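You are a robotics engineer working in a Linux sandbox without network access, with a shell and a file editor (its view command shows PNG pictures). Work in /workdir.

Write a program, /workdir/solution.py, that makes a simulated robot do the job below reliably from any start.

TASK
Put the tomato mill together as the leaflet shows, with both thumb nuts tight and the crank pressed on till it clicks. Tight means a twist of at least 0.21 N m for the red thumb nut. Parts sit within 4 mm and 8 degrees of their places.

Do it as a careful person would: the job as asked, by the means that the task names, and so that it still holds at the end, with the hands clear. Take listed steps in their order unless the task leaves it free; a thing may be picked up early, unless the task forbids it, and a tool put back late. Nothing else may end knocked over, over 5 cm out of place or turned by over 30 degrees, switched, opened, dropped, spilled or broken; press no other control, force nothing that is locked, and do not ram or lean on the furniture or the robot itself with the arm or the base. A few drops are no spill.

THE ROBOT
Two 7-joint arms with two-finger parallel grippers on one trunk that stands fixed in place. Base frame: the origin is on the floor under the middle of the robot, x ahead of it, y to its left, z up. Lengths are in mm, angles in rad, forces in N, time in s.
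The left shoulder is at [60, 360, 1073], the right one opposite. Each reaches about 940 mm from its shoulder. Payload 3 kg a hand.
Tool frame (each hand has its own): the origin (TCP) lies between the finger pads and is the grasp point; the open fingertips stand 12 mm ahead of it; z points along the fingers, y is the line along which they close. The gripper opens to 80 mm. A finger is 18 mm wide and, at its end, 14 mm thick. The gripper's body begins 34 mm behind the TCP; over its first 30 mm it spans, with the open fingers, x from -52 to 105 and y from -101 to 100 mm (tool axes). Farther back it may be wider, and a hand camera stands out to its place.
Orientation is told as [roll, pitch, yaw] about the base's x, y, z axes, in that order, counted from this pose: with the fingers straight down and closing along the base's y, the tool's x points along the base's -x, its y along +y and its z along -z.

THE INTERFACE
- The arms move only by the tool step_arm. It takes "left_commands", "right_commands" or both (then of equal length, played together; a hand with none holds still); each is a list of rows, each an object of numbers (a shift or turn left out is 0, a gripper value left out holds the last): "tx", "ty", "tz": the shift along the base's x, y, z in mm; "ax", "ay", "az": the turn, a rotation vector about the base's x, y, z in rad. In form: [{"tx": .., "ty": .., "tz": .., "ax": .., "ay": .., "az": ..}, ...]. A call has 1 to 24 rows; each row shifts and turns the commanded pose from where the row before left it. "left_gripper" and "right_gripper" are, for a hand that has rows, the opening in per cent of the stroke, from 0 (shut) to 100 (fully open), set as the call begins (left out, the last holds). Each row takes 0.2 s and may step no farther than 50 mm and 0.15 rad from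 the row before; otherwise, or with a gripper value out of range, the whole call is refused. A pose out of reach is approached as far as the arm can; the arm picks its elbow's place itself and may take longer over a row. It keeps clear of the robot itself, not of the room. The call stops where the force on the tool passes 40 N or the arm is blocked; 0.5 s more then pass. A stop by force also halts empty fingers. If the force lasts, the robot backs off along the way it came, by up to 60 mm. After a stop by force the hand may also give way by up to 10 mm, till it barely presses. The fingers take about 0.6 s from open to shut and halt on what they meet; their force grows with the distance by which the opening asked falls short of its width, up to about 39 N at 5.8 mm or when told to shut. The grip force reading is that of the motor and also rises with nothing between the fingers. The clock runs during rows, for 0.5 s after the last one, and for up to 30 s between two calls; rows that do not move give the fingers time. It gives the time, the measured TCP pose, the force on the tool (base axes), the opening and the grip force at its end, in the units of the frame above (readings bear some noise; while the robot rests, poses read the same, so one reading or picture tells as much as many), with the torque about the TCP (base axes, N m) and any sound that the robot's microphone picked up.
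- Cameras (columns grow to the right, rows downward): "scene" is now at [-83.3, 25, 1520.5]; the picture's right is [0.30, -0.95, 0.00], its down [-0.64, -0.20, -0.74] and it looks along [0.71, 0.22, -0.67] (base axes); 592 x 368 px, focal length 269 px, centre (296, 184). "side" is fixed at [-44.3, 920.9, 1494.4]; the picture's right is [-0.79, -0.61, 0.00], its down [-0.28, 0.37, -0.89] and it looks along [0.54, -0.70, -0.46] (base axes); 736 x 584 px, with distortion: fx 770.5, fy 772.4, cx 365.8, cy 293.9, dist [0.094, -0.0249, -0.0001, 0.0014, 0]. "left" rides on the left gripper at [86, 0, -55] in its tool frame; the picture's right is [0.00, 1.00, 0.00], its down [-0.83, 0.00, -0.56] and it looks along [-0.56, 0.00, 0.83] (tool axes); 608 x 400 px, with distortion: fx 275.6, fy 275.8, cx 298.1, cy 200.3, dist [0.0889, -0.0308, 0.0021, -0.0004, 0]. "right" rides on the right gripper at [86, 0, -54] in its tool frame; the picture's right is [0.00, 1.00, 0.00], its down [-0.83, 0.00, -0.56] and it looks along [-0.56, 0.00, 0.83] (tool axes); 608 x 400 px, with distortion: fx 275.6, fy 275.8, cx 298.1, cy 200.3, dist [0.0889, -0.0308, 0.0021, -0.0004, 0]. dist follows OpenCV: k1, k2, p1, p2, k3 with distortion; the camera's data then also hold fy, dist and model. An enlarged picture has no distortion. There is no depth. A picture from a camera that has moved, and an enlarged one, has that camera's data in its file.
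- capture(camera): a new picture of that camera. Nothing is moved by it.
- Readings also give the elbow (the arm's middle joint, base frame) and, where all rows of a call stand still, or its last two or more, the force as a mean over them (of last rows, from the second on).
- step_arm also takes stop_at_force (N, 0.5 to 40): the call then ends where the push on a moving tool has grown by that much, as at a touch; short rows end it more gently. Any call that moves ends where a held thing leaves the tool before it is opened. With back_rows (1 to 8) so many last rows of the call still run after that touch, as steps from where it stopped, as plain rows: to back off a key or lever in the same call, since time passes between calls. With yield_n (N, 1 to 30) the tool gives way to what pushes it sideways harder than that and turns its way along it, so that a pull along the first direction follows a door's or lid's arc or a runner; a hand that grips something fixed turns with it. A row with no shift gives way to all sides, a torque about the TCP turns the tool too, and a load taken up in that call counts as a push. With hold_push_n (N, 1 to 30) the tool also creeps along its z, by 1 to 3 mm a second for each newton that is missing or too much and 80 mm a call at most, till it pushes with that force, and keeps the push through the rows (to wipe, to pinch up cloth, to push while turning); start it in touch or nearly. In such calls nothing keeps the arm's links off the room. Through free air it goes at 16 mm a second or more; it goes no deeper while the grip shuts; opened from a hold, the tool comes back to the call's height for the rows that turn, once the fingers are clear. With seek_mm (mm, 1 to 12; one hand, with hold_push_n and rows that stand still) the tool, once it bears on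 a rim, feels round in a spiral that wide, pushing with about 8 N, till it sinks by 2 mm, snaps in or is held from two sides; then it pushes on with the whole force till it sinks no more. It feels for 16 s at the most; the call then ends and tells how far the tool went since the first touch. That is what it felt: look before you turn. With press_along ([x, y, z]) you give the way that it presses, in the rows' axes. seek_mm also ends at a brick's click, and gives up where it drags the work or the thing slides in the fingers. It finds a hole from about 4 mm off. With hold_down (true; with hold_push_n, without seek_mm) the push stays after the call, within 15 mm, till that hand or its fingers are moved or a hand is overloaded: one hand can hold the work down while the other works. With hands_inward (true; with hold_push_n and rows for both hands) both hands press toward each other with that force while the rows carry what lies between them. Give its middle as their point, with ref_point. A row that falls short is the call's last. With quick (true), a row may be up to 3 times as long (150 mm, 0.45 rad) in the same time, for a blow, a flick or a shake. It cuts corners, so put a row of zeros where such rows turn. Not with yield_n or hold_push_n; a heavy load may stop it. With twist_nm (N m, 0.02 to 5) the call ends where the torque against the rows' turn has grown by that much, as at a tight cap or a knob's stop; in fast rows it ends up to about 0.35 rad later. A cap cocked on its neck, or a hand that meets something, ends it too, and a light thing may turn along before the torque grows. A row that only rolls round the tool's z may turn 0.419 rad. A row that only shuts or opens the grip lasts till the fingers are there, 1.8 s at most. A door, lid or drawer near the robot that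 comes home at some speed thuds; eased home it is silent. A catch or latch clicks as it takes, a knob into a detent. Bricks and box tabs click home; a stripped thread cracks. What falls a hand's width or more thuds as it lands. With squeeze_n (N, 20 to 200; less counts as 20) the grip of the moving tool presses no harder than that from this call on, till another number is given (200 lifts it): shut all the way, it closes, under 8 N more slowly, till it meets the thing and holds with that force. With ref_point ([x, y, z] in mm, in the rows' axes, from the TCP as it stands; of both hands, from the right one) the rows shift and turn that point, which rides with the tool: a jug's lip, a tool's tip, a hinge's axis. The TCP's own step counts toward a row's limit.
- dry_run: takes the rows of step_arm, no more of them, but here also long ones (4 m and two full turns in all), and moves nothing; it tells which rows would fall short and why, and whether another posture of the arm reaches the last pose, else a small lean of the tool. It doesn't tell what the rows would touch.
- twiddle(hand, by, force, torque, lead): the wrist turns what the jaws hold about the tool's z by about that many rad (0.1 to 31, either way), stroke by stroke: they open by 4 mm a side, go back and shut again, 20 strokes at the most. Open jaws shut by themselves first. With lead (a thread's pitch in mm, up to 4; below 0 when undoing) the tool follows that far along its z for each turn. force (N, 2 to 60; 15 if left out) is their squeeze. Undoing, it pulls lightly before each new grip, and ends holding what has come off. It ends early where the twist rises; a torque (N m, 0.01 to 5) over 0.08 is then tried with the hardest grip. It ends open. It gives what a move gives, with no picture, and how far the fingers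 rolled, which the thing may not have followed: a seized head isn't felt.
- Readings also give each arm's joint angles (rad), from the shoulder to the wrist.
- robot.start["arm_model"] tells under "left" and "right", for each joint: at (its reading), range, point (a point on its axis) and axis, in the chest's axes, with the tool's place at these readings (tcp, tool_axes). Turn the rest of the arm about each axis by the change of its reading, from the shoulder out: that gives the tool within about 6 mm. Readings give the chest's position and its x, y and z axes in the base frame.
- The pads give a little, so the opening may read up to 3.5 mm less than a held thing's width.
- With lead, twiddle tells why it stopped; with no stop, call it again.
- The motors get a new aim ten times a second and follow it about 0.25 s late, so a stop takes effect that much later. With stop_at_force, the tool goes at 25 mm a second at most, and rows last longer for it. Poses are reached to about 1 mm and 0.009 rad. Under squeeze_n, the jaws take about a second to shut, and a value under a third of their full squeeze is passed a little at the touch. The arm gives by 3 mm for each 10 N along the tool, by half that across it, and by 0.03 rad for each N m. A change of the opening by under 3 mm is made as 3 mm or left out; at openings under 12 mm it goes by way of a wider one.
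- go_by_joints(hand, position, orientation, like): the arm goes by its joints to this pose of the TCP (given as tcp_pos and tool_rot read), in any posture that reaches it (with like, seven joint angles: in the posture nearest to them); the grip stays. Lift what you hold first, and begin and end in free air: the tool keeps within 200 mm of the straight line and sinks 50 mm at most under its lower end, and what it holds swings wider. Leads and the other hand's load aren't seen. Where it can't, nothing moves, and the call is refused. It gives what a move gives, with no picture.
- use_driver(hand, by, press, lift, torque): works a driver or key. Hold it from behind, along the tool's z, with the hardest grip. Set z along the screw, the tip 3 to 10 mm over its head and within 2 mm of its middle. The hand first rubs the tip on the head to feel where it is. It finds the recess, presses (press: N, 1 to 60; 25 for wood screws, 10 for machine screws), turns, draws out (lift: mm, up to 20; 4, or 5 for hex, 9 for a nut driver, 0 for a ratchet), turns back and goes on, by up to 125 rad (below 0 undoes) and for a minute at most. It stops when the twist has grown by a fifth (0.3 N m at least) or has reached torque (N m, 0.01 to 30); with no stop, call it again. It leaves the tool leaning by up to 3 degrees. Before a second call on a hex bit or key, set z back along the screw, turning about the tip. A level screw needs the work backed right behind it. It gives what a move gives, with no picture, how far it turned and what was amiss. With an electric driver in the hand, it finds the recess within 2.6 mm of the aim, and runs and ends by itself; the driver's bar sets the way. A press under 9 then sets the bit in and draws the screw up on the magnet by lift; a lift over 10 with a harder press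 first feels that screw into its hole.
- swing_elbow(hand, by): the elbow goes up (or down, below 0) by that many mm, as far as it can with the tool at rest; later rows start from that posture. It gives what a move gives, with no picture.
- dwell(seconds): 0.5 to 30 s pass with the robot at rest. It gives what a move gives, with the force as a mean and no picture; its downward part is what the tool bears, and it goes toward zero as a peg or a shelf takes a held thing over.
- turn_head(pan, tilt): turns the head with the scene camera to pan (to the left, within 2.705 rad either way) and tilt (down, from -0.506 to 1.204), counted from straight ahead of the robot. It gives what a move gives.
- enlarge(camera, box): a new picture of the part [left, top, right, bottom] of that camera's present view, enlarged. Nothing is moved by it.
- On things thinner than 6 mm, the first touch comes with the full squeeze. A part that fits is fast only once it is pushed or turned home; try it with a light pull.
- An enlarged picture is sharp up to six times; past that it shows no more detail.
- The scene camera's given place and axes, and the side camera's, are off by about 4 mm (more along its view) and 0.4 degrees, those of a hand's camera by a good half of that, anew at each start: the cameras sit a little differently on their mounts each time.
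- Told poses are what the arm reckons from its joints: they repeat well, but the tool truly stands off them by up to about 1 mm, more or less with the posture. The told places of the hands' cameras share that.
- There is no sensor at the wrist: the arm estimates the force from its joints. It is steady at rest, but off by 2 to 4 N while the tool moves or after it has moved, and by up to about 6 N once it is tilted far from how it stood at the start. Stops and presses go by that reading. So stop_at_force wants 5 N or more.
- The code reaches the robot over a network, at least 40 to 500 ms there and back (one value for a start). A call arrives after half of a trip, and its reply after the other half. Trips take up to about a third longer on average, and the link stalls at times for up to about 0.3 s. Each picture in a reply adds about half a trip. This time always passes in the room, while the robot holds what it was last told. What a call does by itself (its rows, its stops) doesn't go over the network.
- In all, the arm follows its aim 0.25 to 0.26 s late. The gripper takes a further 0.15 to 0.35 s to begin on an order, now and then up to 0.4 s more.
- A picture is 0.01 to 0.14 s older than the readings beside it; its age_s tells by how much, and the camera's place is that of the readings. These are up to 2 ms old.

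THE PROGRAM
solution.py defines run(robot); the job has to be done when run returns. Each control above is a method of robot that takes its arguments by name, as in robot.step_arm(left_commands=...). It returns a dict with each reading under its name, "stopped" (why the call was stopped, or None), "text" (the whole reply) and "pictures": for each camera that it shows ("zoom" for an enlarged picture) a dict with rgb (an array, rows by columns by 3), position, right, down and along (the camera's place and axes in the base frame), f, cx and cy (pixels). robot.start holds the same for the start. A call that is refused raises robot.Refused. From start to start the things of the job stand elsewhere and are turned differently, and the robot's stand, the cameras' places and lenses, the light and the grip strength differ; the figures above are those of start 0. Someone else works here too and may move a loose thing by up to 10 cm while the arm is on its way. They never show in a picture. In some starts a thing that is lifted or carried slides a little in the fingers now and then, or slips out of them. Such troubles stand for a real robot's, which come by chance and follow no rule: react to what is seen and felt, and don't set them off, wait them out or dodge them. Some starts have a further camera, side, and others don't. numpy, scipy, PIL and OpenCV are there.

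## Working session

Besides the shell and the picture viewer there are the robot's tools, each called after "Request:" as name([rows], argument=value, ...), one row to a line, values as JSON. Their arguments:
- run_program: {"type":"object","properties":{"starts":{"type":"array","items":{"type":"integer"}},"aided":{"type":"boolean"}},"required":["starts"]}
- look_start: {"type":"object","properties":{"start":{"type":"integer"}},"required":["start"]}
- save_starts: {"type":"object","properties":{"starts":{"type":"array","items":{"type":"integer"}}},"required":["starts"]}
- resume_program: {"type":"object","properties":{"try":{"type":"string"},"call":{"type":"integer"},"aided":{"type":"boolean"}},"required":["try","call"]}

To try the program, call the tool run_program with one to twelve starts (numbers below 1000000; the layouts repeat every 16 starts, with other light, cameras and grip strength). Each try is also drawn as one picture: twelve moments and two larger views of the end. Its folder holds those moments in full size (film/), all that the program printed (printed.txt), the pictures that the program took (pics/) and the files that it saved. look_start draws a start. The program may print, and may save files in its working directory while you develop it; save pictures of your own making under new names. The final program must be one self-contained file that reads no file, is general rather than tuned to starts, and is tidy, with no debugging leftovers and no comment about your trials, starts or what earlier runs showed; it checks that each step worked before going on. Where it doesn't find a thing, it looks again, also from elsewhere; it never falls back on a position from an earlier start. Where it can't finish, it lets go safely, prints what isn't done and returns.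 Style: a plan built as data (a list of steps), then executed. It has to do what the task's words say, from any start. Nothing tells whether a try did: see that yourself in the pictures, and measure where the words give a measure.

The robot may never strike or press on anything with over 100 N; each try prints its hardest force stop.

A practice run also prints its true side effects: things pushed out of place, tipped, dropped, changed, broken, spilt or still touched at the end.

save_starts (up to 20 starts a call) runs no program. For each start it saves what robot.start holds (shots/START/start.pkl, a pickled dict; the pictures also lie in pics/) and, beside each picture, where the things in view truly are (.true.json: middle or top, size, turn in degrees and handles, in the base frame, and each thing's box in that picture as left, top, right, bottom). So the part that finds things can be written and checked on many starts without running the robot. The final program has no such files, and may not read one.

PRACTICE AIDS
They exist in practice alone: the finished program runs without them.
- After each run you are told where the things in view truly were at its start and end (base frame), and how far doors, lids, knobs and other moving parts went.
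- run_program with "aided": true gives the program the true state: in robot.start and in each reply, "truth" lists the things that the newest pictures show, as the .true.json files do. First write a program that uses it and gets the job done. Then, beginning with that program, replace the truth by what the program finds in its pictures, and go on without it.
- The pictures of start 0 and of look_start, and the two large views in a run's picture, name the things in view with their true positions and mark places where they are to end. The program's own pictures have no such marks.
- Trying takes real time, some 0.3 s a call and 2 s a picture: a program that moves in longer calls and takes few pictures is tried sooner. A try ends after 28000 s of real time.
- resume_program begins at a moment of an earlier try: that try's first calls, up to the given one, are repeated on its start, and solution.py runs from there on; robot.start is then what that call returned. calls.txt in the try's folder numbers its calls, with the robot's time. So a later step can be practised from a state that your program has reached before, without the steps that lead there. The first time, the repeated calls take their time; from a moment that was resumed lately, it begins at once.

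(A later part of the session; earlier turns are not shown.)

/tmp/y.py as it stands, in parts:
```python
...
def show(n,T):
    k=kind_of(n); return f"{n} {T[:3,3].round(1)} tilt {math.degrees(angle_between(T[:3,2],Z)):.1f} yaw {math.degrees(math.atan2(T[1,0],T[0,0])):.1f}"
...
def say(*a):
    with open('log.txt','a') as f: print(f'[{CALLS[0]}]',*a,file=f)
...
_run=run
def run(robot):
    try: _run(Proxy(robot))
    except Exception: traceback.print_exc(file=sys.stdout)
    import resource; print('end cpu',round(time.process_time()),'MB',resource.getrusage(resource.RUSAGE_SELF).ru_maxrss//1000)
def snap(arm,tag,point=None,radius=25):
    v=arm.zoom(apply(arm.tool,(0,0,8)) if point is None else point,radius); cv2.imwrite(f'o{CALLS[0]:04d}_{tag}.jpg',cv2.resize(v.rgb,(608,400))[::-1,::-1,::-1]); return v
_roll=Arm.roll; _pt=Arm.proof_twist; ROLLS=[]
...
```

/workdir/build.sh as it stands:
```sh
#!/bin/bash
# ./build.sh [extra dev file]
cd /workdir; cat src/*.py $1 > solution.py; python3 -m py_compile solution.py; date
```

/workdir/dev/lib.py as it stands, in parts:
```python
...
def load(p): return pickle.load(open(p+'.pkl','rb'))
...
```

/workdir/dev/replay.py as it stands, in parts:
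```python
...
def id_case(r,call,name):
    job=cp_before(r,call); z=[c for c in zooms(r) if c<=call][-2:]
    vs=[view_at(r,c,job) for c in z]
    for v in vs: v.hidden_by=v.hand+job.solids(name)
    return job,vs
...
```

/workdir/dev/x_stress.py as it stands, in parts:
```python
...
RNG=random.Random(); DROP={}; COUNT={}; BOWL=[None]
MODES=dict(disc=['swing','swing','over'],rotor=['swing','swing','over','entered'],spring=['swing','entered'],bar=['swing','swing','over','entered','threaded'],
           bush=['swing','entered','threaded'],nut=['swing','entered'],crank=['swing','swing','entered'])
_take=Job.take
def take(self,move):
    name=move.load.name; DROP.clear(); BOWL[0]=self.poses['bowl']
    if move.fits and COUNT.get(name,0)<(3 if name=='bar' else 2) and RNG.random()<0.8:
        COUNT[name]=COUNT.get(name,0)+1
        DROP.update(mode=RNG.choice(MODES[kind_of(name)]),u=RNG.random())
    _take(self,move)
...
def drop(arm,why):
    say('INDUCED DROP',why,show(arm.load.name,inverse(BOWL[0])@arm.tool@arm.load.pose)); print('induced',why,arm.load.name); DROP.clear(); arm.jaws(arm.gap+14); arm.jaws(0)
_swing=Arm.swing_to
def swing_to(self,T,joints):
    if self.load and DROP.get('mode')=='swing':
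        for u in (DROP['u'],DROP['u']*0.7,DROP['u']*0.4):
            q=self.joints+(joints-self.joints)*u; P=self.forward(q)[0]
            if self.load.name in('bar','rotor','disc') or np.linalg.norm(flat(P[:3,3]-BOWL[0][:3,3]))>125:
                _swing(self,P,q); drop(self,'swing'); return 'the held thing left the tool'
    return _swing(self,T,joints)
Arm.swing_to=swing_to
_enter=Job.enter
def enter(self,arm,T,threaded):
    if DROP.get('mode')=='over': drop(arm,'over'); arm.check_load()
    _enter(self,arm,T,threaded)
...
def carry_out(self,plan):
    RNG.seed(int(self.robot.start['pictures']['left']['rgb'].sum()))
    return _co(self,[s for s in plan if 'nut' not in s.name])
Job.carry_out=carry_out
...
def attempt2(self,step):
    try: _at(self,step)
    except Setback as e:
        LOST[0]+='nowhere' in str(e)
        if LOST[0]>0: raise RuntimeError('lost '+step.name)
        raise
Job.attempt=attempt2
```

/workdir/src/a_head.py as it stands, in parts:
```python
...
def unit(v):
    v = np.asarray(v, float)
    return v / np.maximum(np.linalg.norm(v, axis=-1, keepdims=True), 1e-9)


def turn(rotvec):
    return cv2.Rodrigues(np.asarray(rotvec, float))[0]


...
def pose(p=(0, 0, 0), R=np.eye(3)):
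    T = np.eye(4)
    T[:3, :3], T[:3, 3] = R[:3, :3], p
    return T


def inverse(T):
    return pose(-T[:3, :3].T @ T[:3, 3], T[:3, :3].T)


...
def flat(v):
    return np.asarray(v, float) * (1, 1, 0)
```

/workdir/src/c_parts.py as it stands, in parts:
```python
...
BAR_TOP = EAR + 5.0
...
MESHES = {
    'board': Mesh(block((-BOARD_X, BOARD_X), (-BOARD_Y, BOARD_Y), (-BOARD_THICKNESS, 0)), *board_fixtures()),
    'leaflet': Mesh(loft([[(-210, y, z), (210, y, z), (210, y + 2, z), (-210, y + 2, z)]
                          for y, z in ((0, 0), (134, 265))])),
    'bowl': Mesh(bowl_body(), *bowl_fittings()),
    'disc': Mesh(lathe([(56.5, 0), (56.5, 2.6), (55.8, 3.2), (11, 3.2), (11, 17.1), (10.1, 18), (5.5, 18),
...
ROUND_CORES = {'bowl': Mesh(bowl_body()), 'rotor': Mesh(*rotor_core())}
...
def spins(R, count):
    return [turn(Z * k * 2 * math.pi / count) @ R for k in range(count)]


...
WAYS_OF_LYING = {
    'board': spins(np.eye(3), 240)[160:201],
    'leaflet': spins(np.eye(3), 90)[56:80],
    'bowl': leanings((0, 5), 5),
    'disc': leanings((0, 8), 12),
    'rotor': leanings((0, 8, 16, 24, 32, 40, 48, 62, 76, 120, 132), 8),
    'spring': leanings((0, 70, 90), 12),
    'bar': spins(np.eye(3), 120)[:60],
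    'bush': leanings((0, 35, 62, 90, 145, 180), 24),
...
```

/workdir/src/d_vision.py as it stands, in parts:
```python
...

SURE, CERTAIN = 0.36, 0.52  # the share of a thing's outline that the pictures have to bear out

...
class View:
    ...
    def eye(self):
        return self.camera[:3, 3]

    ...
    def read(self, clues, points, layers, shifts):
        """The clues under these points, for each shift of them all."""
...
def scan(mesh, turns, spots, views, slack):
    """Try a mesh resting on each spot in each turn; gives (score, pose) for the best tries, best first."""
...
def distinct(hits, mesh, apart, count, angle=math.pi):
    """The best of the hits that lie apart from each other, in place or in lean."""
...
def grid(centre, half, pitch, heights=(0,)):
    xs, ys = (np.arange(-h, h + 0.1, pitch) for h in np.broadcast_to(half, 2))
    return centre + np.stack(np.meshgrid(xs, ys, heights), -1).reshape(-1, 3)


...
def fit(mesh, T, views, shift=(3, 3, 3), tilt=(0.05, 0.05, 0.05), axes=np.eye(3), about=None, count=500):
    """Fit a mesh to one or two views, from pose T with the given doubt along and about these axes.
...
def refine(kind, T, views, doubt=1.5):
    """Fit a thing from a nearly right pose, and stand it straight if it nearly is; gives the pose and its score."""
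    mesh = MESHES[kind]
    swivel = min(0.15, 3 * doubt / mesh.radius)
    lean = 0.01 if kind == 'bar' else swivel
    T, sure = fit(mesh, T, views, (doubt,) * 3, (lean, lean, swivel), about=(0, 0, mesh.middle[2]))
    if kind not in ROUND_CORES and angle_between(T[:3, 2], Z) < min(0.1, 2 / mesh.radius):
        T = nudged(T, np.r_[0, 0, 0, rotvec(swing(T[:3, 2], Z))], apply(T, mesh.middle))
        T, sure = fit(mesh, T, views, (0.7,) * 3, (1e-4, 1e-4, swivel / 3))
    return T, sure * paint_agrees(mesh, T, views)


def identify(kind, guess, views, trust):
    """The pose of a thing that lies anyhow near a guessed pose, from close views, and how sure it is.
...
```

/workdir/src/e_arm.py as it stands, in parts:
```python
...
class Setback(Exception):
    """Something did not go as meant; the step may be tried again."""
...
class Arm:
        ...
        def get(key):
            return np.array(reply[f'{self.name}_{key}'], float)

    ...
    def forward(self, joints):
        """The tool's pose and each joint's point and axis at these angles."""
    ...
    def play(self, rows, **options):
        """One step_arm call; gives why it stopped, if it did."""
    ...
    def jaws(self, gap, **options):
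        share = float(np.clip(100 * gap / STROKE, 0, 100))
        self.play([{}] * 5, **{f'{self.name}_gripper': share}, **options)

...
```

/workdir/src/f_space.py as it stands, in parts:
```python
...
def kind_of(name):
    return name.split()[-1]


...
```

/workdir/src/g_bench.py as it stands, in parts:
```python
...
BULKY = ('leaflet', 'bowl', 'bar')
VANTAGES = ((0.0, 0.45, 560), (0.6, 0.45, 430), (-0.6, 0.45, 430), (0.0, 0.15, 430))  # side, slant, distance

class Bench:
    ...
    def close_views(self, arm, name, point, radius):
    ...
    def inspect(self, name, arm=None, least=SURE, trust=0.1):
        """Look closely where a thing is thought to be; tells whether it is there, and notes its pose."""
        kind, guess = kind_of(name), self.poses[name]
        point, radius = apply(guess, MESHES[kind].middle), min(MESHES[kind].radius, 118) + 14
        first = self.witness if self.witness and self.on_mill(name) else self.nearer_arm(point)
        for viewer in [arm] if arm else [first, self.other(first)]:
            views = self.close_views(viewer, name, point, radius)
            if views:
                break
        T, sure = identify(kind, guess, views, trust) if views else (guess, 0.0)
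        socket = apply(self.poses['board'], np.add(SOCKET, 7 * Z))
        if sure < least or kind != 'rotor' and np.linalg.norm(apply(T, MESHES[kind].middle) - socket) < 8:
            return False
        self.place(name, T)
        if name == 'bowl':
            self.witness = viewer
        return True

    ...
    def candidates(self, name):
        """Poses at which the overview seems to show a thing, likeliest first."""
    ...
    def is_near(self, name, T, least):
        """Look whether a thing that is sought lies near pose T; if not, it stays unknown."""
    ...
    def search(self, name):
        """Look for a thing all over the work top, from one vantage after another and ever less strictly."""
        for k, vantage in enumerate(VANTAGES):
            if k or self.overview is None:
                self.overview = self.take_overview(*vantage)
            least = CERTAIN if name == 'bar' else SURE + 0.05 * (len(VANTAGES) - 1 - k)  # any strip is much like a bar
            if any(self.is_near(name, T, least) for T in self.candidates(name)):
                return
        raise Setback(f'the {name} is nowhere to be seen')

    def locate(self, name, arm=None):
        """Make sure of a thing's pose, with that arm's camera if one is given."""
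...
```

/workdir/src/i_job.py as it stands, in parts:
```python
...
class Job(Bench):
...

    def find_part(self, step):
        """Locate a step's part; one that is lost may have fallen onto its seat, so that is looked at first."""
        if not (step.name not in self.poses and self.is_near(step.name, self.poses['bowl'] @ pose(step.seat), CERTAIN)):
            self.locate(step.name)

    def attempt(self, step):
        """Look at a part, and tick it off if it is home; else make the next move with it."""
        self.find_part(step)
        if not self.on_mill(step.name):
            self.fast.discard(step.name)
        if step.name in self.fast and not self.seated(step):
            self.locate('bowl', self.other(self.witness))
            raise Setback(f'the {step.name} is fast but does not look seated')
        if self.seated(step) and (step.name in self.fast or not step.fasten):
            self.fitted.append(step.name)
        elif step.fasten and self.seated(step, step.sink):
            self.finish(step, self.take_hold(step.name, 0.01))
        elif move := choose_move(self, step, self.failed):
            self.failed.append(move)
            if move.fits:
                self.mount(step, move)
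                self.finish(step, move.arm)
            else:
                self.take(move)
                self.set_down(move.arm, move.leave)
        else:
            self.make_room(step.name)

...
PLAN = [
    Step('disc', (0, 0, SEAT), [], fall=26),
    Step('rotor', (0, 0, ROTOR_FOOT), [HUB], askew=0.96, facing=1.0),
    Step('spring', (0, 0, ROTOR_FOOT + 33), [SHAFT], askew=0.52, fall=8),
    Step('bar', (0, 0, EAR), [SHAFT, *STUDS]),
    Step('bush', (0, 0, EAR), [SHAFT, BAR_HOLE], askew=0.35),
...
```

```bash
cd /workdir && python3 - <<'E'
s=open('dev/x_stress.py').read()
s=s.replace("""MODES=dict(disc=['swing','swing','over'],rotor=['swing','swing','over','entered'],spring=['swing','entered'],bar=['swing','swing','over','entered','threaded'],
           bush=['swing','entered','threaded'],nut=['swing','entered'],crank=['swing','swing','entered'])""",
"""MODES=dict(disc=['swing'],rotor=['swing','swing','swing','over'],spring=['swing'],bar=['swing','swing','swing','threaded'],
           bush=['swing'],nut=['swing'],crank=['swing'])""")
old=s[s.index("def swing_to(self,T,joints):"):s.index("Arm.swing_to=swing_to")]
new='''def swing_to(self,T,joints):
    if self.load and DROP.get('mode')=='swing':
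        for u in (DROP['u'],DROP['u']*0.7,DROP['u']*0.4,0.02):
            q=self.joints+(joints-self.joints)*u; P=self.forward(q)[0]
            if self.load.name=='bar' or np.linalg.norm(flat(P[:3,3]-BOWL[0][:3,3]))>235:
                _swing(self,P,q); d=unit(flat(T[:3,3]-P[:3,3]))*30
                say('INDUCED DROP swing',show(self.load.name,inverse(BOWL[0])@self.tool@self.load.pose)); DROP.clear()
                self.play([dict(tx=float(d[0]),ty=float(d[1]))]*3,**{self.name+'_gripper':min(100.0,(self.gap+20)/0.8)}); self.jaws(0)
                return 'the held thing left the tool'
    return _swing(self,T,joints)
'''
s=s.replace(old,new)
s=s.replace("[s for s in plan if 'nut' not in s.name]","[replace(s,seat=(*s.seat[:2],BAR_TOP+6),fasten=None,sink=0.0) if 'nut' in s.name else s for s in plan]")
s=s.replace("print('induced',why,arm.load.name); ","").replace("COUNT.get(name,0)<(3 if name=='bar' else 2) and RNG.random()<0.8","COUNT.get(name,0)<2 and RNG.random()<0.75")
s=s.replace("""        LOST[0]+='nowhere' in str(e)
        if LOST[0]>0: raise RuntimeError('lost '+step.name)
        raise""","""        LOST[0]+=3*('nowhere' in str(e))+('no hand' in str(e))+('did not get' in str(e))
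        if LOST[0]>4: raise KeyboardInterrupt('lost '+step.name)
        raise""")
s+='''
_r2=run
def run(robot):
    try: _r2(robot)
    except KeyboardInterrupt as e: print('GAVE UP',e)
'''
open('dev/x_stress.py','w').write(s)
E
cat dev/x_log.py dev/x_stress.py > /tmp/y.py; ./build.sh /tmp/y.py
```

```text
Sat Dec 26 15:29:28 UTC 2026
```

Request:
run_program(starts=[408,409,410,411,412,413,414,415])

```text
start 408: the program ran to its end; ended at 1483 s after 1097 calls; force stops 0; side effects: none; picture: runs/059_start408/film.png
truly, at the start (base frame, mm): tomato mill bowl middle [545.0, 42.0, 829.0], turned -90.0 degrees; sieve disc middle [385.0, 275.0, 763.0], turned -27.0 degrees; mill rotor middle [694.0, 261.0, 798.0], turned 76.0 degrees; short spring middle [687.0, 369.0, 771.0], turned -14.0 degrees; cross bar middle [641.0, -257.0, 764.0], turned -90.0 degrees; bearing bush middle [390.0, 378.0, 761.0], turned 9.0 degrees; red thumb nut middle [451.0, -296.0, 762.0], turned -15.0 degrees; red thumb nut middle [531.0, -266.0, 762.0], turned -34.0 degrees; mill crank middle [430.0, -221.0, 767.0], turned -55.0 degrees; grey prep board middle [539.0, 42.0, 754.0], turned -90.0 degrees
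truly, at the end (base frame, mm): tomato mill bowl middle [545.0, 42.0, 829.0], turned -90.0 degrees; sieve disc middle [575.0, 43.0, 825.0], turned 145.0 degrees; mill rotor middle [575.0, 42.0, 871.0], turned -90.0 degrees; short spring middle [576.0, 42.0, 871.0], turned -63.0 degrees; cross bar middle [599.0, 19.0, 890.0], turned -87.0 degrees; bearing bush middle [390.0, 378.0, 761.0], turned 9.0 degrees; red thumb nut middle [451.0, -296.0, 762.0], turned -15.0 degrees; red thumb nut middle [531.0, -266.0, 762.0], turned -34.0 degrees; mill crank middle [430.0, -221.0, 767.0], turned -55.0 degrees; leaflet middle [865.0, -293.0, 873.0], turned -90.0 degrees; grey prep board middle [539.0, 42.0, 754.0], turned -90.0 degrees
disc: the disc has slipped out
rotor: the rotor does not sit well in the hand
rotor: the rotor has slipped out
spring: the spring has slipped out
bar: the bar has slipped out
bar: no hand can get at the bar
bar: no hand can get at the bar
bar: no hand can get at the bar
bar: no hand can get at the bar
GAVE UP lost bar

start 409: the program ran to its end; ended at 2637 s after 1649 calls; force stops 0; side effects: none; picture: runs/059_start409/film.png
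truly, at the start (base frame, mm): tomato mill bowl middle [525.0, 47.0, 829.0], turned 175.0 degrees; sieve disc middle [491.0, 307.0, 763.0], turned -168.0 degrees; mill rotor middle [697.0, 415.0, 802.0], turned -23.0 degrees; short spring middle [498.0, 411.0, 771.0], turned -64.0 degrees; cross bar middle [677.0, -270.0, 764.0], turned -90.0 degrees; bearing bush middle [687.0, 287.0, 761.0], turned -59.0 degrees; red thumb nut middle [529.0, -338.0, 762.0], turned -102.0 degrees; red thumb nut middle [468.0, -296.0, 762.0], turned 129.0 degrees; mill crank middle [536.0, -194.0, 767.0], turned -36.0 degrees; grey prep board middle [579.0, 30.0, 754.0], turned -90.0 degrees
truly, at the end (base frame, mm): tomato mill bowl middle [525.0, 47.0, 829.0], turned 175.0 degrees; sieve disc middle [523.0, 18.0, 825.0], turned 22.0 degrees; mill rotor middle [521.0, 19.0, 871.0], turned 177.0 degrees; short spring middle [522.0, 17.0, 871.0], turned -178.0 degrees; cross bar middle [523.0, 18.0, 891.0], turned -5.0 degrees; bearing bush middle [522.0, 19.0, 897.0], turned 108.0 degrees; red thumb nut middle [632.0, 9.0, 908.0], turned 130.0 degrees; red thumb nut middle [413.0, 27.0, 908.0], turned 13.0 degrees; mill crank middle [488.0, 20.0, 928.0], turned 177.0 degrees
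rotor: the rotor has slipped out
rotor: the rotor has slipped out
spring: the spring has slipped out
spring: the spring has slipped out
bar: the bar has slipped out
bush: the bush has slipped out
bush: the bush has slipped out
first nut: the first nut has slipped out
second nut: the second nut has slipped out
second nut: the second nut has slipped out
crank: the crank has slipped out
The mill is put together.
end cpu 212 MB 263

start 410: the program ran to its end; ended at 2875 s after 1946 calls; force stops 0; side effects: mill bush on the floor; mill bar was dropped, not set down; mill disc was dropped, not set down; mill rotor was dropped, not set down; picture: runs/059_start410/film.png
truly, at the start (base frame, mm): tomato mill bowl middle [533.0, -29.0, 829.0], turned -88.0 degrees; sieve disc middle [383.0, 347.0, 763.0], turned -74.0 degrees; mill rotor middle [699.0, 269.0, 794.0], turned -125.0 degrees; short spring middle [637.0, 369.0, 771.0], turned 59.0 degrees; cross bar middle [636.0, -327.0, 764.0], turned -88.0 degrees; bearing bush middle [635.0, 133.0, 761.0], turned -177.0 degrees; red thumb nut middle [507.0, -204.0, 762.0], turned -117.0 degrees; red thumb nut middle [554.0, -405.0, 762.0], turned -101.0 degrees; mill crank middle [475.0, -324.0, 767.0], turned 43.0 degrees; grey prep board middle [527.0, -30.0, 754.0], turned -88.0 degrees
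truly, at the end (base frame, mm): tomato mill bowl middle [444.0, 0.0, 829.0], turned -91.0 degrees; sieve disc middle [474.0, -1.0, 825.0], turned 25.0 degrees; mill rotor middle [474.0, -3.0, 871.0], turned -94.0 degrees; short spring middle [474.0, -3.0, 871.0], turned 139.0 degrees; cross bar middle [473.0, -1.0, 891.0], turned -91.0 degrees; bearing bush middle [-184.0, -401.0, 12.0], turned -24.0 degrees; red thumb nut middle [507.0, -204.0, 762.0], turned -117.0 degrees; red thumb nut middle [554.0, -405.0, 762.0], turned -101.0 degrees; mill crank middle [475.0, -324.0, 767.0], turned 43.0 degrees; leaflet middle [848.0, -317.0, 873.0], turned -89.0 degrees; grey prep board middle [527.0, -30.0, 754.0], turned -88.0 degrees
disc: the disc has slipped out
disc: the disc has slipped out
rotor: the rotor has slipped out
rotor: the rotor has slipped out
spring: the spring has slipped out
spring: the spring has slipped out
bar: the bar has slipped out
bar: the bar has slipped out
bush: the bush is nowhere to be seen
GAVE UP lost bush

start 411: the program ran to its end; ended at 1711 s after 1161 calls; force stops 0; side effects: mill rotor was dropped, not set down; mill disc was dropped, not set down; mill bar was dropped, not set down; picture: runs/059_start411/film.png
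truly, at the start (base frame, mm): tomato mill bowl middle [492.0, -31.0, 829.0], turned -91.0 degrees; sieve disc middle [346.0, 247.0, 763.0], turned 94.0 degrees; mill rotor middle [690.0, 355.0, 786.0], turned 85.0 degrees; short spring middle [369.0, 148.0, 771.0], turned 122.0 degrees; cross bar middle [581.0, -333.0, 764.0], turned -91.0 degrees; bearing bush middle [538.0, 385.0, 761.0], turned 175.0 degrees; red thumb nut middle [464.0, -202.0, 762.0], turned 63.0 degrees; red thumb nut middle [456.0, -295.0, 762.0], turned -14.0 degrees; mill crank middle [489.0, -404.0, 767.0], turned 155.0 degrees; grey prep board middle [486.0, -31.0, 754.0], turned -91.0 degrees; leaflet middle [833.0, -260.0, 873.0], turned -93.0 degrees
truly, at the end (base frame, mm): tomato mill bowl middle [485.0, -33.0, 829.0], turned -86.0 degrees; sieve disc middle [514.0, -32.0, 825.0], turned 49.0 degrees; mill rotor middle [514.0, -33.0, 871.0], turned -87.0 degrees; short spring middle [513.0, -32.0, 871.0], turned 127.0 degrees; cross bar middle [547.0, -125.0, 891.0], turned -88.0 degrees; bearing bush middle [538.0, 385.0, 761.0], turned 175.0 degrees; red thumb nut middle [464.0, -202.0, 762.0], turned 63.0 degrees; red thumb nut middle [456.0, -295.0, 762.0], turned -14.0 degrees; mill crank middle [489.0, -404.0, 767.0], turned 155.0 degrees; leaflet middle [833.0, -260.0, 873.0], turned -93.0 degrees; grey prep board middle [486.0, -31.0, 754.0], turned -91.0 degrees
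disc: the disc has slipped out
rotor: the rotor has slipped out
rotor: the bowl is not where it was
rotor: the rotor has slipped out
bar: the bar has slipped out
bar: the bar has slipped out
bar: no hand can get at the bar
bar: no hand can get at the bar
bar: no hand can get at the bar
bar: no hand can get at the bar
GAVE UP lost bar

start 412: the program ran to its end; ended at 2612 s after 2102 calls; force stops 0; side effects: none; picture: runs/059_start412/film.png
truly, at the start (base frame, mm): tomato mill bowl middle [501.0, 30.0, 829.0], turned -90.0 degrees; sieve disc middle [394.0, 410.0, 763.0], turned 13.0 degrees; mill rotor middle [395.0, 275.0, 800.0], turned -108.0 degrees; short spring middle [528.0, 432.0, 771.0], turned 42.0 degrees; cross bar middle [595.0, -270.0, 764.0], turned -90.0 degrees; bearing bush middle [587.0, 199.0, 761.0], turned -36.0 degrees; red thumb nut middle [324.0, -82.0, 752.0], turned -22.0 degrees; red thumb nut middle [504.0, -334.0, 762.0], turned 8.0 degrees; mill crank middle [366.0, -275.0, 767.0], turned -177.0 degrees; grey prep board middle [495.0, 30.0, 754.0], turned -90.0 degrees
truly, at the end (base frame, mm): tomato mill bowl middle [501.0, 30.0, 829.0], turned -90.0 degrees; sieve disc middle [531.0, 31.0, 825.0], turned 40.0 degrees; mill rotor middle [532.0, 28.0, 872.0], turned -85.0 degrees; short spring middle [531.0, 28.0, 872.0], turned 177.0 degrees; cross bar middle [530.0, 29.0, 891.0], turned -90.0 degrees; bearing bush middle [532.0, 28.0, 897.0], turned -67.0 degrees; red thumb nut middle [530.0, -80.0, 908.0], turned 164.0 degrees; red thumb nut middle [530.0, 140.0, 908.0], turned -64.0 degrees; mill crank middle [534.0, -7.0, 927.0], turned -88.0 degrees
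rotor: the rotor has slipped out
rotor: the rotor has slipped out
spring: the spring has slipped out
spring: the spring has slipped out
spring: the spring has slipped out
spring: the spring has slipped out
bar: the bar has slipped out
bush: the bush is not where it was
first nut: the first nut has slipped out
first nut: the first nut has slipped out
second nut: the second nut has slipped out
second nut: the second nut has slipped out
crank: the crank has slipped out
The mill is put together.
end cpu 263 MB 257

start 413: the program ran to its end; ended at 2196 s after 1433 calls; force stops 0; side effects: none; picture: runs/059_start413/film.png
truly, at the start (base frame, mm): tomato mill bowl middle [551.0, -20.0, 829.0], turned -90.0 degrees; sieve disc middle [399.0, 282.0, 763.0], turned 63.0 degrees; mill rotor middle [710.0, 337.0, 797.0], turned -162.0 degrees; short spring middle [584.0, 390.0, 771.0], turned -141.0 degrees; cross bar middle [645.0, -320.0, 764.0], turned -90.0 degrees; bearing bush middle [344.0, 165.0, 747.0], turned -177.0 degrees; red thumb nut middle [573.0, -210.0, 762.0], turned 135.0 degrees; red thumb nut middle [387.0, -199.0, 762.0], turned -171.0 degrees; mill crank middle [466.0, -370.0, 767.0], turned -54.0 degrees; grey prep board middle [545.0, -20.0, 754.0], turned -90.0 degrees
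truly, at the end (base frame, mm): tomato mill bowl middle [551.0, -20.0, 829.0], turned -90.0 degrees; sieve disc middle [580.0, -19.0, 825.0], turned 174.0 degrees; mill rotor middle [580.0, -20.0, 871.0], turned -91.0 degrees; short spring middle [580.0, -19.0, 871.0], turned 110.0 degrees; cross bar middle [606.0, -37.0, 891.0], turned -90.0 degrees; bearing bush middle [478.0, 217.0, 761.0], turned 154.0 degrees; red thumb nut middle [573.0, -210.0, 762.0], turned 135.0 degrees; red thumb nut middle [387.0, -199.0, 762.0], turned -171.0 degrees; mill crank middle [466.0, -370.0, 767.0], turned -54.0 degrees
disc: the disc has slipped out
rotor: the rotor has slipped out
spring: the spring has slipped out
spring: the spring has slipped out
bar: the bar has slipped out
bush: the bar is not where it was
bush: the bar is not where it was
bush: the bar is not where it was
bush: the bar is not where it was
bush: the bar is not where it was
bush: the bar is not where it was
bush: the bar is not where it was
bush: the bar is not where it was
bush: the bar is not where it was
bush: the bar is not where it was
bush: the bar is not where it was
bush: the bar is not where it was
bush: the bar is not where it was
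bush: the bar is not where it was
bush: the bar is not where it was
bush: the bar is not where it was
bush: the bar is not where it was
Not fitted: bush, first nut, second nut, crank
end cpu 196 MB 257

start 414: the program ran to its end; ended at 670 s after 443 calls; force stops 0; side effects: none; picture: runs/059_start414/film.png
truly, at the start (base frame, mm): tomato mill bowl middle [637.0, -74.0, 829.0], turned -89.0 degrees; sieve disc middle [547.0, 149.0, 763.0], turned 3.0 degrees; mill rotor middle [682.0, 314.0, 801.0], turned -44.0 degrees; short spring middle [641.0, 83.0, 771.0], turned -139.0 degrees; cross bar middle [738.0, -372.0, 764.0], turned -89.0 degrees; bearing bush middle [506.0, 333.0, 761.0], turned 65.0 degrees; red thumb nut middle [483.0, -249.0, 762.0], turned 105.0 degrees; red thumb nut middle [662.0, -406.0, 762.0], turned 137.0 degrees; mill crank middle [667.0, -322.0, 767.0], turned 26.0 degrees
truly, at the end (base frame, mm): tomato mill bowl middle [637.0, -74.0, 829.0], turned -89.0 degrees; sieve disc middle [666.0, -74.0, 825.0], turned 85.0 degrees; mill rotor middle [665.0, -74.0, 871.0], turned -89.0 degrees; short spring middle [665.0, -75.0, 871.0], turned -154.0 degrees; cross bar middle [685.0, -114.0, 890.0], turned -87.0 degrees; bearing bush middle [506.0, 333.0, 761.0], turned 65.0 degrees; red thumb nut middle [483.0, -249.0, 762.0], turned 105.0 degrees; red thumb nut middle [662.0, -406.0, 762.0], turned 137.0 degrees; mill crank middle [667.0, -322.0, 767.0], turned 26.0 degrees; grey prep board middle [631.0, -75.0, 754.0], turned -89.0 degrees; leaflet middle [955.0, -294.0, 873.0], turned -82.0 degrees
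rotor: the rotor has slipped out
bar: the bar has slipped out
bar: no hand can get at the bar
bar: no hand can get at the bar
bar: no hand can get at the bar
bar: no hand can get at the bar
GAVE UP lost bar

start 415: the program ran to its end; ended at 1632 s after 1096 calls; force stops 0; side effects: none; picture: runs/059_start415/film.png
truly, at the start (base frame, mm): tomato mill bowl middle [580.0, 10.0, 829.0], turned 92.0 degrees; sieve disc middle [526.0, 323.0, 763.0], turned -96.0 degrees; mill rotor middle [742.0, 393.0, 800.0], turned 49.0 degrees; short spring middle [489.0, 433.0, 771.0], turned 30.0 degrees; cross bar middle [695.0, -270.0, 764.0], turned -90.0 degrees; bearing bush middle [390.0, 288.0, 747.0], turned -134.0 degrees; red thumb nut middle [575.0, -362.0, 762.0], turned -72.0 degrees; red thumb nut middle [577.0, -250.0, 762.0], turned -18.0 degrees; mill crank middle [505.0, -191.0, 767.0], turned 41.0 degrees; grey prep board middle [595.0, 30.0, 754.0], turned -90.0 degrees
truly, at the end (base frame, mm): tomato mill bowl middle [580.0, 11.0, 829.0], turned 92.0 degrees; sieve disc middle [551.0, 10.0, 825.0], turned 69.0 degrees; mill rotor middle [551.0, 10.0, 871.0], turned 91.0 degrees; short spring middle [551.0, 10.0, 871.0], turned -48.0 degrees; cross bar middle [511.0, 25.0, 889.0], turned -85.0 degrees; bearing bush middle [390.0, 288.0, 747.0], turned -134.0 degrees; red thumb nut middle [575.0, -362.0, 762.0], turned -72.0 degrees; red thumb nut middle [577.0, -250.0, 762.0], turned -18.0 degrees; mill crank middle [505.0, -191.0, 767.0], turned 41.0 degrees; checked napkin middle [798.0, 702.0, 761.0], its own corners [[906.0, 761.0, 741.0], [846.0, 624.0, 741.0], [824.0, 663.0, 769.0], [663.0, 810.0, 741.0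]], 27% lying open
disc: the disc has slipped out
spring: the spring has slipped out
bar: the bar has slipped out
bar: the bar is nowhere to be seen
GAVE UP lost bar
```

```bash
cd /workdir
for s in 408 411 413 414 415; do echo == $s; grep -E "INDUCED DROP.* bar|id .* bar |MOVE bar|FITTED bar" runs/059_start$s/log.txt | cut -c1-150 | head -12; done; echo; grep -E "INDUCED|id .* bush|id .* bowl" runs/059_start410/log.txt | cut -c1-110 | awk '/INDUCED/||/bush/||(NR%4==0)' | head -40
```

```text
== 408
[111]   id 0.86 bar [ 641.7 -257.4  762.3] tilt 0.0 yaw 90.2
[731]   id 0.87 bar [ 641.9 -257.5  762.2] tilt 0.0 yaw 90.2
[731] MOVE bar right c0.2 ask 0 [ 642. -258.  771.] lean 0 yaw 90 -> FIT [574.  42. 898.] lean 0 yaw 90 0.0s
[772] INDUCED DROP swing bar [ 73.6  31.  213. ] tilt 0.1 yaw -179.8
[788]   id 0.42 bar [572.   41.8 889. ] tilt 0.0 yaw 92.6
[838]   id 0.36 bar [ 378.3 -122.3  779.2] tilt 0.0 yaw 90.0
[844]   id 0.36 bar [379.4 -84.6 779.9] tilt 0.0 yaw 90.0
[852]   id 0.46 bar [ 374.8 -268.3  779.1] tilt 0.0 yaw 90.2
[905]   id 0.37 bar [557.5 496.8 745.4] tilt 0.0 yaw 0.2
[913]   id 0.37 bar [712.2 205.8 749.5] tilt 0.0 yaw 90.2
[922]   id 0.25 bar [855.7 -55.4 752.7] tilt 0.0 yaw 15.6
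[973]   id 0.36 bar [ 379.1 -101.6  779.4] tilt 0.0 yaw 90.1
== 411
[112]   id 0.84 bar [ 580.9 -332.2  761.7] tilt 0.0 yaw 89.1
[691]   id 0.85 bar [ 581.1 -332.3  761.7] tilt 0.0 yaw 89.1
[691] MOVE bar right c0.0 ask 0 [ 581. -332.  771.] lean 0 yaw 89 -> FIT [515. -31. 898.] lean 0 yaw 94 0.0s
[732] INDUCED DROP swing bar [281.9  49.2 213.3] tilt 0.2 yaw 175.7
[748]   id 0.29 bar [513.8 -31.2 884.3] tilt 0.0 yaw -86.2
[798]   id 0.86 bar [ 568.4 -260.2  760.7] tilt 2.9 yaw 90.2
[798] MOVE bar right c0.2 ask 0 [ 568. -260.  770.] lean 3u yaw 90 -> FIT [514. -31. 898.] lean 0 yaw 94 0.0s
[840] INDUCED DROP swing bar [119.7  32.3 214.6] tilt 1.5 yaw 178.3
[856]   id 0.35 bar [518.5 -48.7 887.3] tilt 0.0 yaw 92.3
[906]   id 0.30 bar [ 654.8 -313.7  750.3] tilt 0.0 yaw 89.2
[915]   id 0.46 bar [ 319.8 -184.1  777.8] tilt 0.0 yaw 89.3
[921]   id 0.40 bar [ 287.6 -171.2  773.6] tilt 0.0 yaw 90.0
== 413
[111]   id 0.91 bar [ 645.1 -319.8  761.8] tilt 0.0 yaw 90.0
[706]   id 0.90 bar [ 644.6 -320.   761.7] tilt 0.0 yaw 90.1
[706] MOVE bar right c0.0 ask 0 [ 645. -320.  771.] lean 0 yaw 90 -> FIT [580. -20. 898.] lean 0 yaw 90 0.0s
[747] INDUCED DROP swing bar [ 45.9  21.  214.5] tilt 0.1 yaw -180.0
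[763]   id 0.54 bar [580.1 -22.4 887.3] tilt 0.0 yaw -89.6
[763] FITTED bar [ 2.6 -0.1 -0.8] tilt 0.2 yaw 0.3
== 414
[105]   id 0.85 bar [ 737.9 -372.3  762.3] tilt 0.0 yaw 91.3
[338]   id 0.85 bar [ 738.1 -372.4  762.3] tilt 0.0 yaw 91.3
[338] MOVE bar right c0.0 ask 0 [ 738. -372.  771.] lean 0 yaw 91 -> FIT [666. -73. 898.] lean 0 yaw 91 0.0s
[379] INDUCED DROP swing bar [ 66.9  26.9 213.6] tilt 0.3 yaw -179.9
[395]   id 0.61 bar [684.  -88.9 886.4] tilt 1.0 yaw 92.8
[395] NO MOVE bar 3.5s
[407]   id 0.65 bar [683.6 -88.5 887.2] tilt 2.0 yaw 92.7
[407] NO MOVE bar 3.2s
[419]   id 0.65 bar [683.4 -88.  887.1] tilt 2.8 yaw 92.8
[419] NO MOVE bar 3.2s
[431]   id 0.64 bar [683.3 -87.6 886.5] tilt 3.4 yaw 92.7
[431] NO MOVE bar 3.1s
== 415
[111]   id 0.88 bar [ 695.6 -269.8  763. ] tilt 0.0 yaw 90.0
[532]   id 0.87 bar [ 696.3 -269.7  762.7] tilt 0.0 yaw 90.0
[532] MOVE bar right c0.0 ask 0 [ 696. -270.  772.] lean 0 yaw 90 -> FIT [551.   9. 898.] lean 0 yaw 92 0.0s
[569] INDUCED DROP swing bar [ -2.3  -1.9 212.1] tilt 0.1 yaw 0.2
[585]   id 0.32 bar [538.9  10.  890. ] tilt 0.0 yaw 94.6
[634]   id 0.35 bar [ 448.4 -100.6  746.8] tilt 0.0 yaw 90.0
[641]   id 0.50 bar [626.4 483.1 750.6] tilt 0.0 yaw 0.1
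[647]   id 0.37 bar [559.8 485.  745.5] tilt 0.0 yaw 0.1
[697]   id 0.38 bar [767.5 141.6 752.6] tilt 0.0 yaw 90.0
[703]   id 0.38 bar [769.6 178.6 748.1] tilt 0.0 yaw 90.1
[709]   id 0.50 bar [622.8 483.1 751.1] tilt 1.0 yaw -179.8
[758]   id 0.37 bar [ 432.4 -119.1  779.7] tilt 0.0 yaw 90.1

[175]   id 0.82 bush [634.9 132.5 753.7] tilt 0.0 yaw -0.1
[204] INDUCED DROP swing disc [-294.7  -83.4  240.8] tilt 1.5 yaw -56.4
[292] INDUCED DROP swing disc [-237.5  -66.8  212.1] tilt 0.0 yaw -91.8
[302]   id 0.73 bowl [562.4 -28.9 753.8] tilt 0.2 yaw -88.5
[437] INDUCED DROP swing rotor [-273.4  129.9  219.2] tilt 24.5 yaw -35.2
[447]   id 0.74 bowl [562.2 -28.8 754.1] tilt 0.1 yaw -88.5
[533] INDUCED DROP swing rotor [-195.3  106.   224.6] tilt 31.6 yaw -54.7
[615]   id 0.75 bowl [562.2 -29.1 754. ] tilt 0.2 yaw -88.5
[914] INDUCED DROP swing spring [-229.6  -95.   212.6] tilt 0.3 yaw -64.6
[1081] INDUCED DROP swing bar [181.7  58.1 213.6] tilt 0.1 yaw 179.6
[1189] INDUCED DROP swing bar [ 96.3  65.9 212.8] tilt 1.3 yaw 174.7
[1199]   id 0.78 bowl [561.8 -27.4 754.3] tilt 0.1 yaw -88.3
[1392]   id 0.13 bush [648.1 150.9 771.3] tilt 55.6 yaw 1.0
[1444]   id 0.28 bush [306.7   3.  762.5] tilt 62.5 yaw 6.9
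[1453]   id 0.36 bush [ 318.  -323.2  761.9] tilt 79.9 yaw 3.5
[1459]   id 0.36 bush [ 314.1 -232.7  772.9] tilt 84.5 yaw -6.5
[1512]   id 0.41 bush [369.4 392.9 754.3] tilt 101.1 yaw -2.1
[1518]   id 0.37 bush [331.2 369.4 781.4] tilt 83.8 yaw 13.9
[1527]   id 0.31 bush [ 318.2 -274.7  755. ] tilt 79.6 yaw 0.0
[1579]   id 0.41 bush [ 328.7 -340.5  748.1] tilt 81.1 yaw -7.4
[1588]   id 0.42 bush [591.9 224.7 748.3] tilt 15.8 yaw 3.9
[1597]   id 0.26 bush [361.7 -73.9 757.4] tilt 63.7 yaw -170.4
[1649]   id 0.35 bush [ 748.2 -141.   742.7] tilt 72.0 yaw 0.4
[1657]   id 0.27 bush [ 734.8 -373.8  764.4] tilt 78.5 yaw 8.7
[1665]   id 0.25 bush [ 741.7 -215.1  742.9] tilt 71.4 yaw -1.3
[1678]   id 0.27 bush [470.4  10.1 898.4] tilt 89.9 yaw -137.3
[1729]   id 0.27 bush [316.7  16.4 741.9] tilt 63.3 yaw 6.4
[1738]   id 0.34 bush [ 315.9 -227.2  760.9] tilt 84.2 yaw -13.0
[1744]   id 0.40 bush [ 328.4 -333.6  750.8] tilt 81.3 yaw 1.8
[1797]   id 0.44 bush [589.8 224.5 750.1] tilt 12.2 yaw 2.6
[1805]   id 0.37 bush [331.6 372.2 779.7] tilt 83.6 yaw -2.9
[1811]   id 0.34 bush [353.6 340.2 746.3] tilt 78.5 yaw 0.6
[1862]   id 0.39 bush [ 327.6 -334.   752. ] tilt 81.1 yaw 1.2
[1870]   id 0.25 bush [361.6 -70.3 757.5] tilt 63.6 yaw -164.0
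[1879]   id 0.44 bush [590.3 221.4 751.5] tilt 0.0 yaw -5.2
[1930]   id 0.28 bush [ 733.1 -324.6  759.7] tilt 76.5 yaw -3.4
[1938]   id 0.26 bush [ 737.5 -174.   746.9] tilt 70.1 yaw -0.0
[1946]   id 0.27 bush [ 735.3 -363.8  761.3] tilt 78.1 yaw 2.5
```

```bash
cd /workdir && cat src/b_mesh.py | sed -n 1,89p; python3 - <<'E'
exec(open('/workdir/dev/lib.py').read())
for k,m in MESHES.items(): print(k,round(m.radius,1),len(m.cloud),len(WAYS_OF_LYING[k]))
E
```

```text
# ---------------------------------------------------------------- shapes

PLAIN, RED, RIBBED = range(3)


class Mesh:
    """Closed triangle surfaces with the edges that a picture may show."""

    def __init__(self, *solids):
        starts = np.cumsum([0] + [len(s[0]) for s in solids])
        self.verts = np.concatenate([s[0] for s in solids]).astype(float)
        self.faces = np.concatenate([s[1] + k for s, k in zip(solids, starts)])
        self.paint = np.concatenate([np.full(len(s[1]), s[2]) for s in solids])
        a, b, c = self.verts[self.faces].transpose(1, 0, 2)
        cross = np.cross(b - a, c - a)
        self.normals, self.middles = unit(cross), (a + b + c) / 3
        self.areas = np.linalg.norm(cross, axis=1) / 2
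        sides = {}
        for f, tri in enumerate(self.faces):
            for k in range(3):
                sides.setdefault(tuple(sorted((tri[k], tri[k - 1]))), []).append(f)
        edges = np.array([[*e, *f] for e, f in sides.items() if len(f) == 2])
        bend = np.einsum('ij,ij->i', self.normals[edges[:, 2]], self.normals[edges[:, 3]])
        length = np.linalg.norm(self.verts[edges[:, 0]] - self.verts[edges[:, 1]], axis=1)
        keep = (bend < 0.99999) & (length > 0.05)
        self.edges, self.crease = edges[keep], bend[keep] < 0.8
        low, high = self.verts.min(0), self.verts.max(0)
        self.middle = (low + high) / 2
        self.radius = np.linalg.norm(self.verts - self.middle, axis=1).max()
        self.cloud = np.r_[self.verts, self.surface(int(np.clip(self.areas.sum() / 12, 200, 2500)))[0]]

    def surface(self, count):
        """Points spread evenly over the surface, with the faces they lie on."""
        total = np.cumsum(self.areas)
        k = np.arange(count) + 0.5
        face = np.searchsorted(total, k / count * total[-1])
        s, t = np.sqrt(k * 0.7548777 % 1)[:, None], (k * 0.5698403 % 1)[:, None]
        a, b, c = self.verts[self.faces[face]].transpose(1, 0, 2)
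        return (1 - s) * a + s * ((1 - t) * b + t * c), face

    def outline(self, eye, count):
        """Points and directions along the contours and creases that face the eye."""
        front = np.einsum('ij,ij->i', self.normals, eye - self.middles) > 0
        f, g = front[self.edges[:, 2]], front[self.edges[:, 3]]
        shown = (f != g) | (self.crease & f)
        a = self.verts[self.edges[shown, 0]]
        runs = self.verts[self.edges[shown, 1]] - a
        sight = unit(a - eye)
        across = runs - sight * np.einsum('ij,ij->i', runs, sight)[:, None]
        length = np.linalg.norm(across, axis=1)
        total = np.cumsum(length)
        at = (np.arange(count) + 0.5) / count * total[-1]
        k = np.searchsorted(total, at)
        points = a[k] + runs[k] * (1 - (total[k] - at) / length[k])[:, None]
        return points, unit(runs[k]), (f != g)[shown][k]


def loft(rings, paint=PLAIN, closed=False):
    """A solid through rings of points, each counter-clockwise seen from the next."""
    rings = np.asarray(rings, float)
    m, n = rings.shape[:2]
    faces = []
    for i, j in itertools.product(range(m if closed else m - 1), range(n)):
        a, b = i * n + j, i * n + (j + 1) % n
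        c, d = (b + n) % (m * n), (a + n) % (m * n)
        faces += [(a, b, c), (a, c, d)]
    if not closed:
        last = (m - 1) * n
        faces += [(0, j + 1, j) for j in range(1, n - 1)]
        faces += [(last, last + j, last + j + 1) for j in range(1, n - 1)]
    return rings.reshape(-1, 3), np.array(faces), paint


def lathe(profile, at=np.eye(4), paint=PLAIN, hollow=False, sides=28):
    """A turned solid from (radius, height) pairs: up the outside, and down the bore if hollow."""
    a = np.arange(sides) * 2 * math.pi / sides
    rings = [np.c_[r * np.cos(a), r * np.sin(a), np.full(sides, z)] for r, z in profile]
    return loft(apply(at, rings), paint, hollow)


def block(xs, ys, zs):
    corners = [(xs[0], ys[0]), (xs[1], ys[0]), (xs[1], ys[1]), (xs[0], ys[1])]
    return loft([[(x, y, z) for x, y in corners] for z in zs])


def rod(a, b, radius):
    return lathe([(radius, 0), (radius, np.linalg.norm(b - a))], pose(a, swing(Z, b - a)), sides=12)


board 468.4 2620 41
leaflet 257.4 2508 24
bowl 161.2 3356 7
disc 57.2 2221 5
rotor 70.7 1851 279
spring 18.8 548 59
bar 126.7 1477 60
bush 13.8 508 48
nut 16.7 630 44
crank 48.8 1203 288
```

```bash
cd /workdir && python3 - <<'E'
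p='src/i_job.py'
s=open(p).read()
old=s[s.index("    def find_part(self, step):"):s.index("    def attempt(self, step):")]
s=s.replace(old,'')
s=s.replace("""        self.find_part(step)
""","""        if step.name in self.poses or not self.search_mill(step.name, self.poses['bowl'] @ pose(step.seat)):
            self.locate(step.name)
""")
open(p,'w').write(s)

p='src/g_bench.py'
s=open(p).read()
s=s.replace("""            least = CERTAIN if name == 'bar' else SURE + 0.05 * (len(VANTAGES) - 1 - k)  # any strip is much like a bar
            if any(self.is_near(name, T, least) for T in self.candidates(name)):
                return
        raise Setback(f'the {name} is nowhere to be seen')
""","""            if any(self.is_near(name, T, CERTAIN - 0.05 * k) for T in self.candidates(name)):
                return
        raise Setback(f'the {name} is nowhere to be seen')

    def search_mill(self, name, seat):
        \"\"\"Look whether a lost part has fallen on the mill, onto its seat or up to its own size beside it.\"\"\"
        kind = kind_of(name)
        core, reach = ROUND_CORES.get(kind, MESHES[kind]), MESHES[kind].radius
        views, pitch = self.close_views(self.witness, 'bowl', seat[:3, 3], 1.3 * reach + 14), max(2.4, reach / 25)
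        spots = grid(seat[:3, 3], reach, pitch, np.arange(-reach / 2, reach / 2, 1.5 * pitch))
        hits = distinct(scan(core, WAYS_OF_LYING[kind], spots, views, 0.8 * pitch), core, 25, 2) if views else []
        return any(self.is_near(name, T, CERTAIN) for T in [T for _, T in hits] + [seat])
""")
s=s.replace("""        if sure < least or kind != 'rotor' and""","""        least = max(least, SURE_OF_BAR * (kind == 'bar'))
        if sure < least or kind != 'rotor' and""")
s=s.replace("""VANTAGES = (""","""SURE_OF_BAR = 0.62  # any bright strip bears out much of the bar's outline
VANTAGES = (""")
open(p,'w').write(s)

p='src/c_parts.py'
s=open(p).read()
s=s.replace("""    'bar': spins(np.eye(3), 120)[:60],""","""    'bar': [R for dip in np.arange(-4, 5) * 0.15 for R in spins(turn(Y * dip), 120)[:60]],""")
open(p,'w').write(s)

p='src/d_vision.py'
s=open(p).read()
s=s.replace("SURE, CERTAIN = 0.36, 0.52","SURE, CERTAIN = 0.36, 0.51")
s=s.replace("""    lean = 0.01 if kind == 'bar' else swivel
    T, sure = fit(mesh, T, views, (doubt,) * 3, (lean, lean, swivel), about=(0, 0, mesh.middle[2]))
""","""    tilt = (0.01, 0.05, swivel) if kind == 'bar' else (swivel,) * 3
    T, sure = fit(mesh, T, views, (doubt,) * 3, tilt, T, (0, 0, mesh.middle[2]))
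""")
open(p,'w').write(s)
E
cat > /tmp/t.py <<'E'
exec(open('/workdir/dev/replay.py').read())
truth={'408':(599,19,890,-87),'411':(547,-125,891,-88),'413':(606,-37,891,-90),'414':(685,-114,890,-87),'415':(511,25,889,-85)}
for s,c in (('408',788),('411',856),('413',763),('414',395),('415',585)):
    job,vs=id_case('059_start'+s,c,'bar'); seat=job.poses['bowl']@pose(PLAN[3].seat); core=MESHES['bar']; reach=core.radius; pitch=reach/25
    t=time.process_time()
    spots = grid(seat[:3, 3], reach, pitch, np.arange(-reach / 2, reach / 2, 1.5 * pitch))
    hits = distinct(scan(core, WAYS_OF_LYING['bar'], spots, vs, 0.8 * pitch), core, 25, 2)
    print(s,truth[s],'%.1fs'%(time.process_time()-t))
    for sc,T in hits+[(0,seat)]:
        t=time.process_time(); T2,u=identify('bar',T,vs,0.0); print('   %.2f'%sc,show(T),'-> %.2f'%u,show(T2),'%.1fs'%(time.process_time()-t))
E
timeout 570 python3 -u /tmp/t.py
```

```text
408 (599, 19, 890, -87) 26.0s
   0.47 [600.5  17.1 886.2] tilt 0.0 yaw 93.0 -> 0.82 [599.3  18.3 888.2] tilt 0.0 yaw 92.6 3.3s
   0.33 [575.2  42.4 886.2] tilt 0.0 yaw 90.0 -> 0.42 [572.   41.8 889. ] tilt 0.0 yaw 92.6 3.4s
   0.00 [575.2  42.4 888.8] tilt 0.1 yaw -89.7 -> 0.42 [594.   23.2 898.8] tilt 7.4 yaw 88.8 3.6s
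411 (547, -125, 891, -88) 26.2s
   0.35 [ 549.6 -121.9  886.1] tilt 0.0 yaw 93.0 -> 0.82 [ 546.8 -124.2  888.1] tilt 1.0 yaw 92.3 2.8s
   0.31 [514.1 -30.7 886.1] tilt 0.0 yaw 93.0 -> 0.36 [517.2 -32.4 884.5] tilt 3.9 yaw 92.4 2.7s
   0.00 [514.1 -30.7 888.6] tilt 0.2 yaw -86.1 -> 0.37 [517.5 -28.7 881.7] tilt 4.1 yaw 92.2 2.8s
413 (606, -37, 891, -90) 26.3s
   0.41 [605.5 -35.  885.6] tilt 0.0 yaw 90.0 -> 0.81 [605.5 -37.5 887.9] tilt 1.0 yaw 90.5 2.6s
   0.32 [605.5  76.1 881.6] tilt 8.6 yaw 87.0 -> 0.41 [605.3  68.3 882. ] tilt 2.9 yaw 90.2 2.6s
   0.00 [580.2 -19.8 888.1] tilt 0.2 yaw -90.0 -> 0.54 [580.1 -22.5 887.4] tilt 0.0 yaw -89.6 3.1s
414 (685, -114, 890, -87) 25.6s
   0.42 [ 686.3 -114.2  886.6] tilt 0.0 yaw 93.0 -> 0.79 [ 684.9 -114.3  887.6] tilt 1.5 yaw 92.8 2.5s
   0.32 [681.2 -78.4 890.2] tilt 8.6 yaw 96.0 -> 0.64 [685.2 -95.5 883.3] tilt 1.2 yaw 92.7 2.5s
   0.00 [666.  -73.7 889.1] tilt 0.2 yaw -88.7 -> 0.60 [684.3 -91.1 885.6] tilt 1.3 yaw 92.7 2.7s
415 (511, 25, 889, -85) 27.2s
   0.52 [511.   25.1 886.5] tilt 0.0 yaw 96.0 -> 0.81 [511.   25.6 888.4] tilt 0.0 yaw 94.6 3.8s
   0.35 [511.   50.1 882.6] tilt 8.6 yaw 93.0 -> 0.61 [510.   37.8 888.9] tilt 0.0 yaw 94.6 3.3s
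   0.00 [551.5   9.9 889.1] tilt 0.2 yaw 92.5 -> 0.32 [538.9  10.  890. ] tilt 0.0 yaw 94.6 3.7s
```

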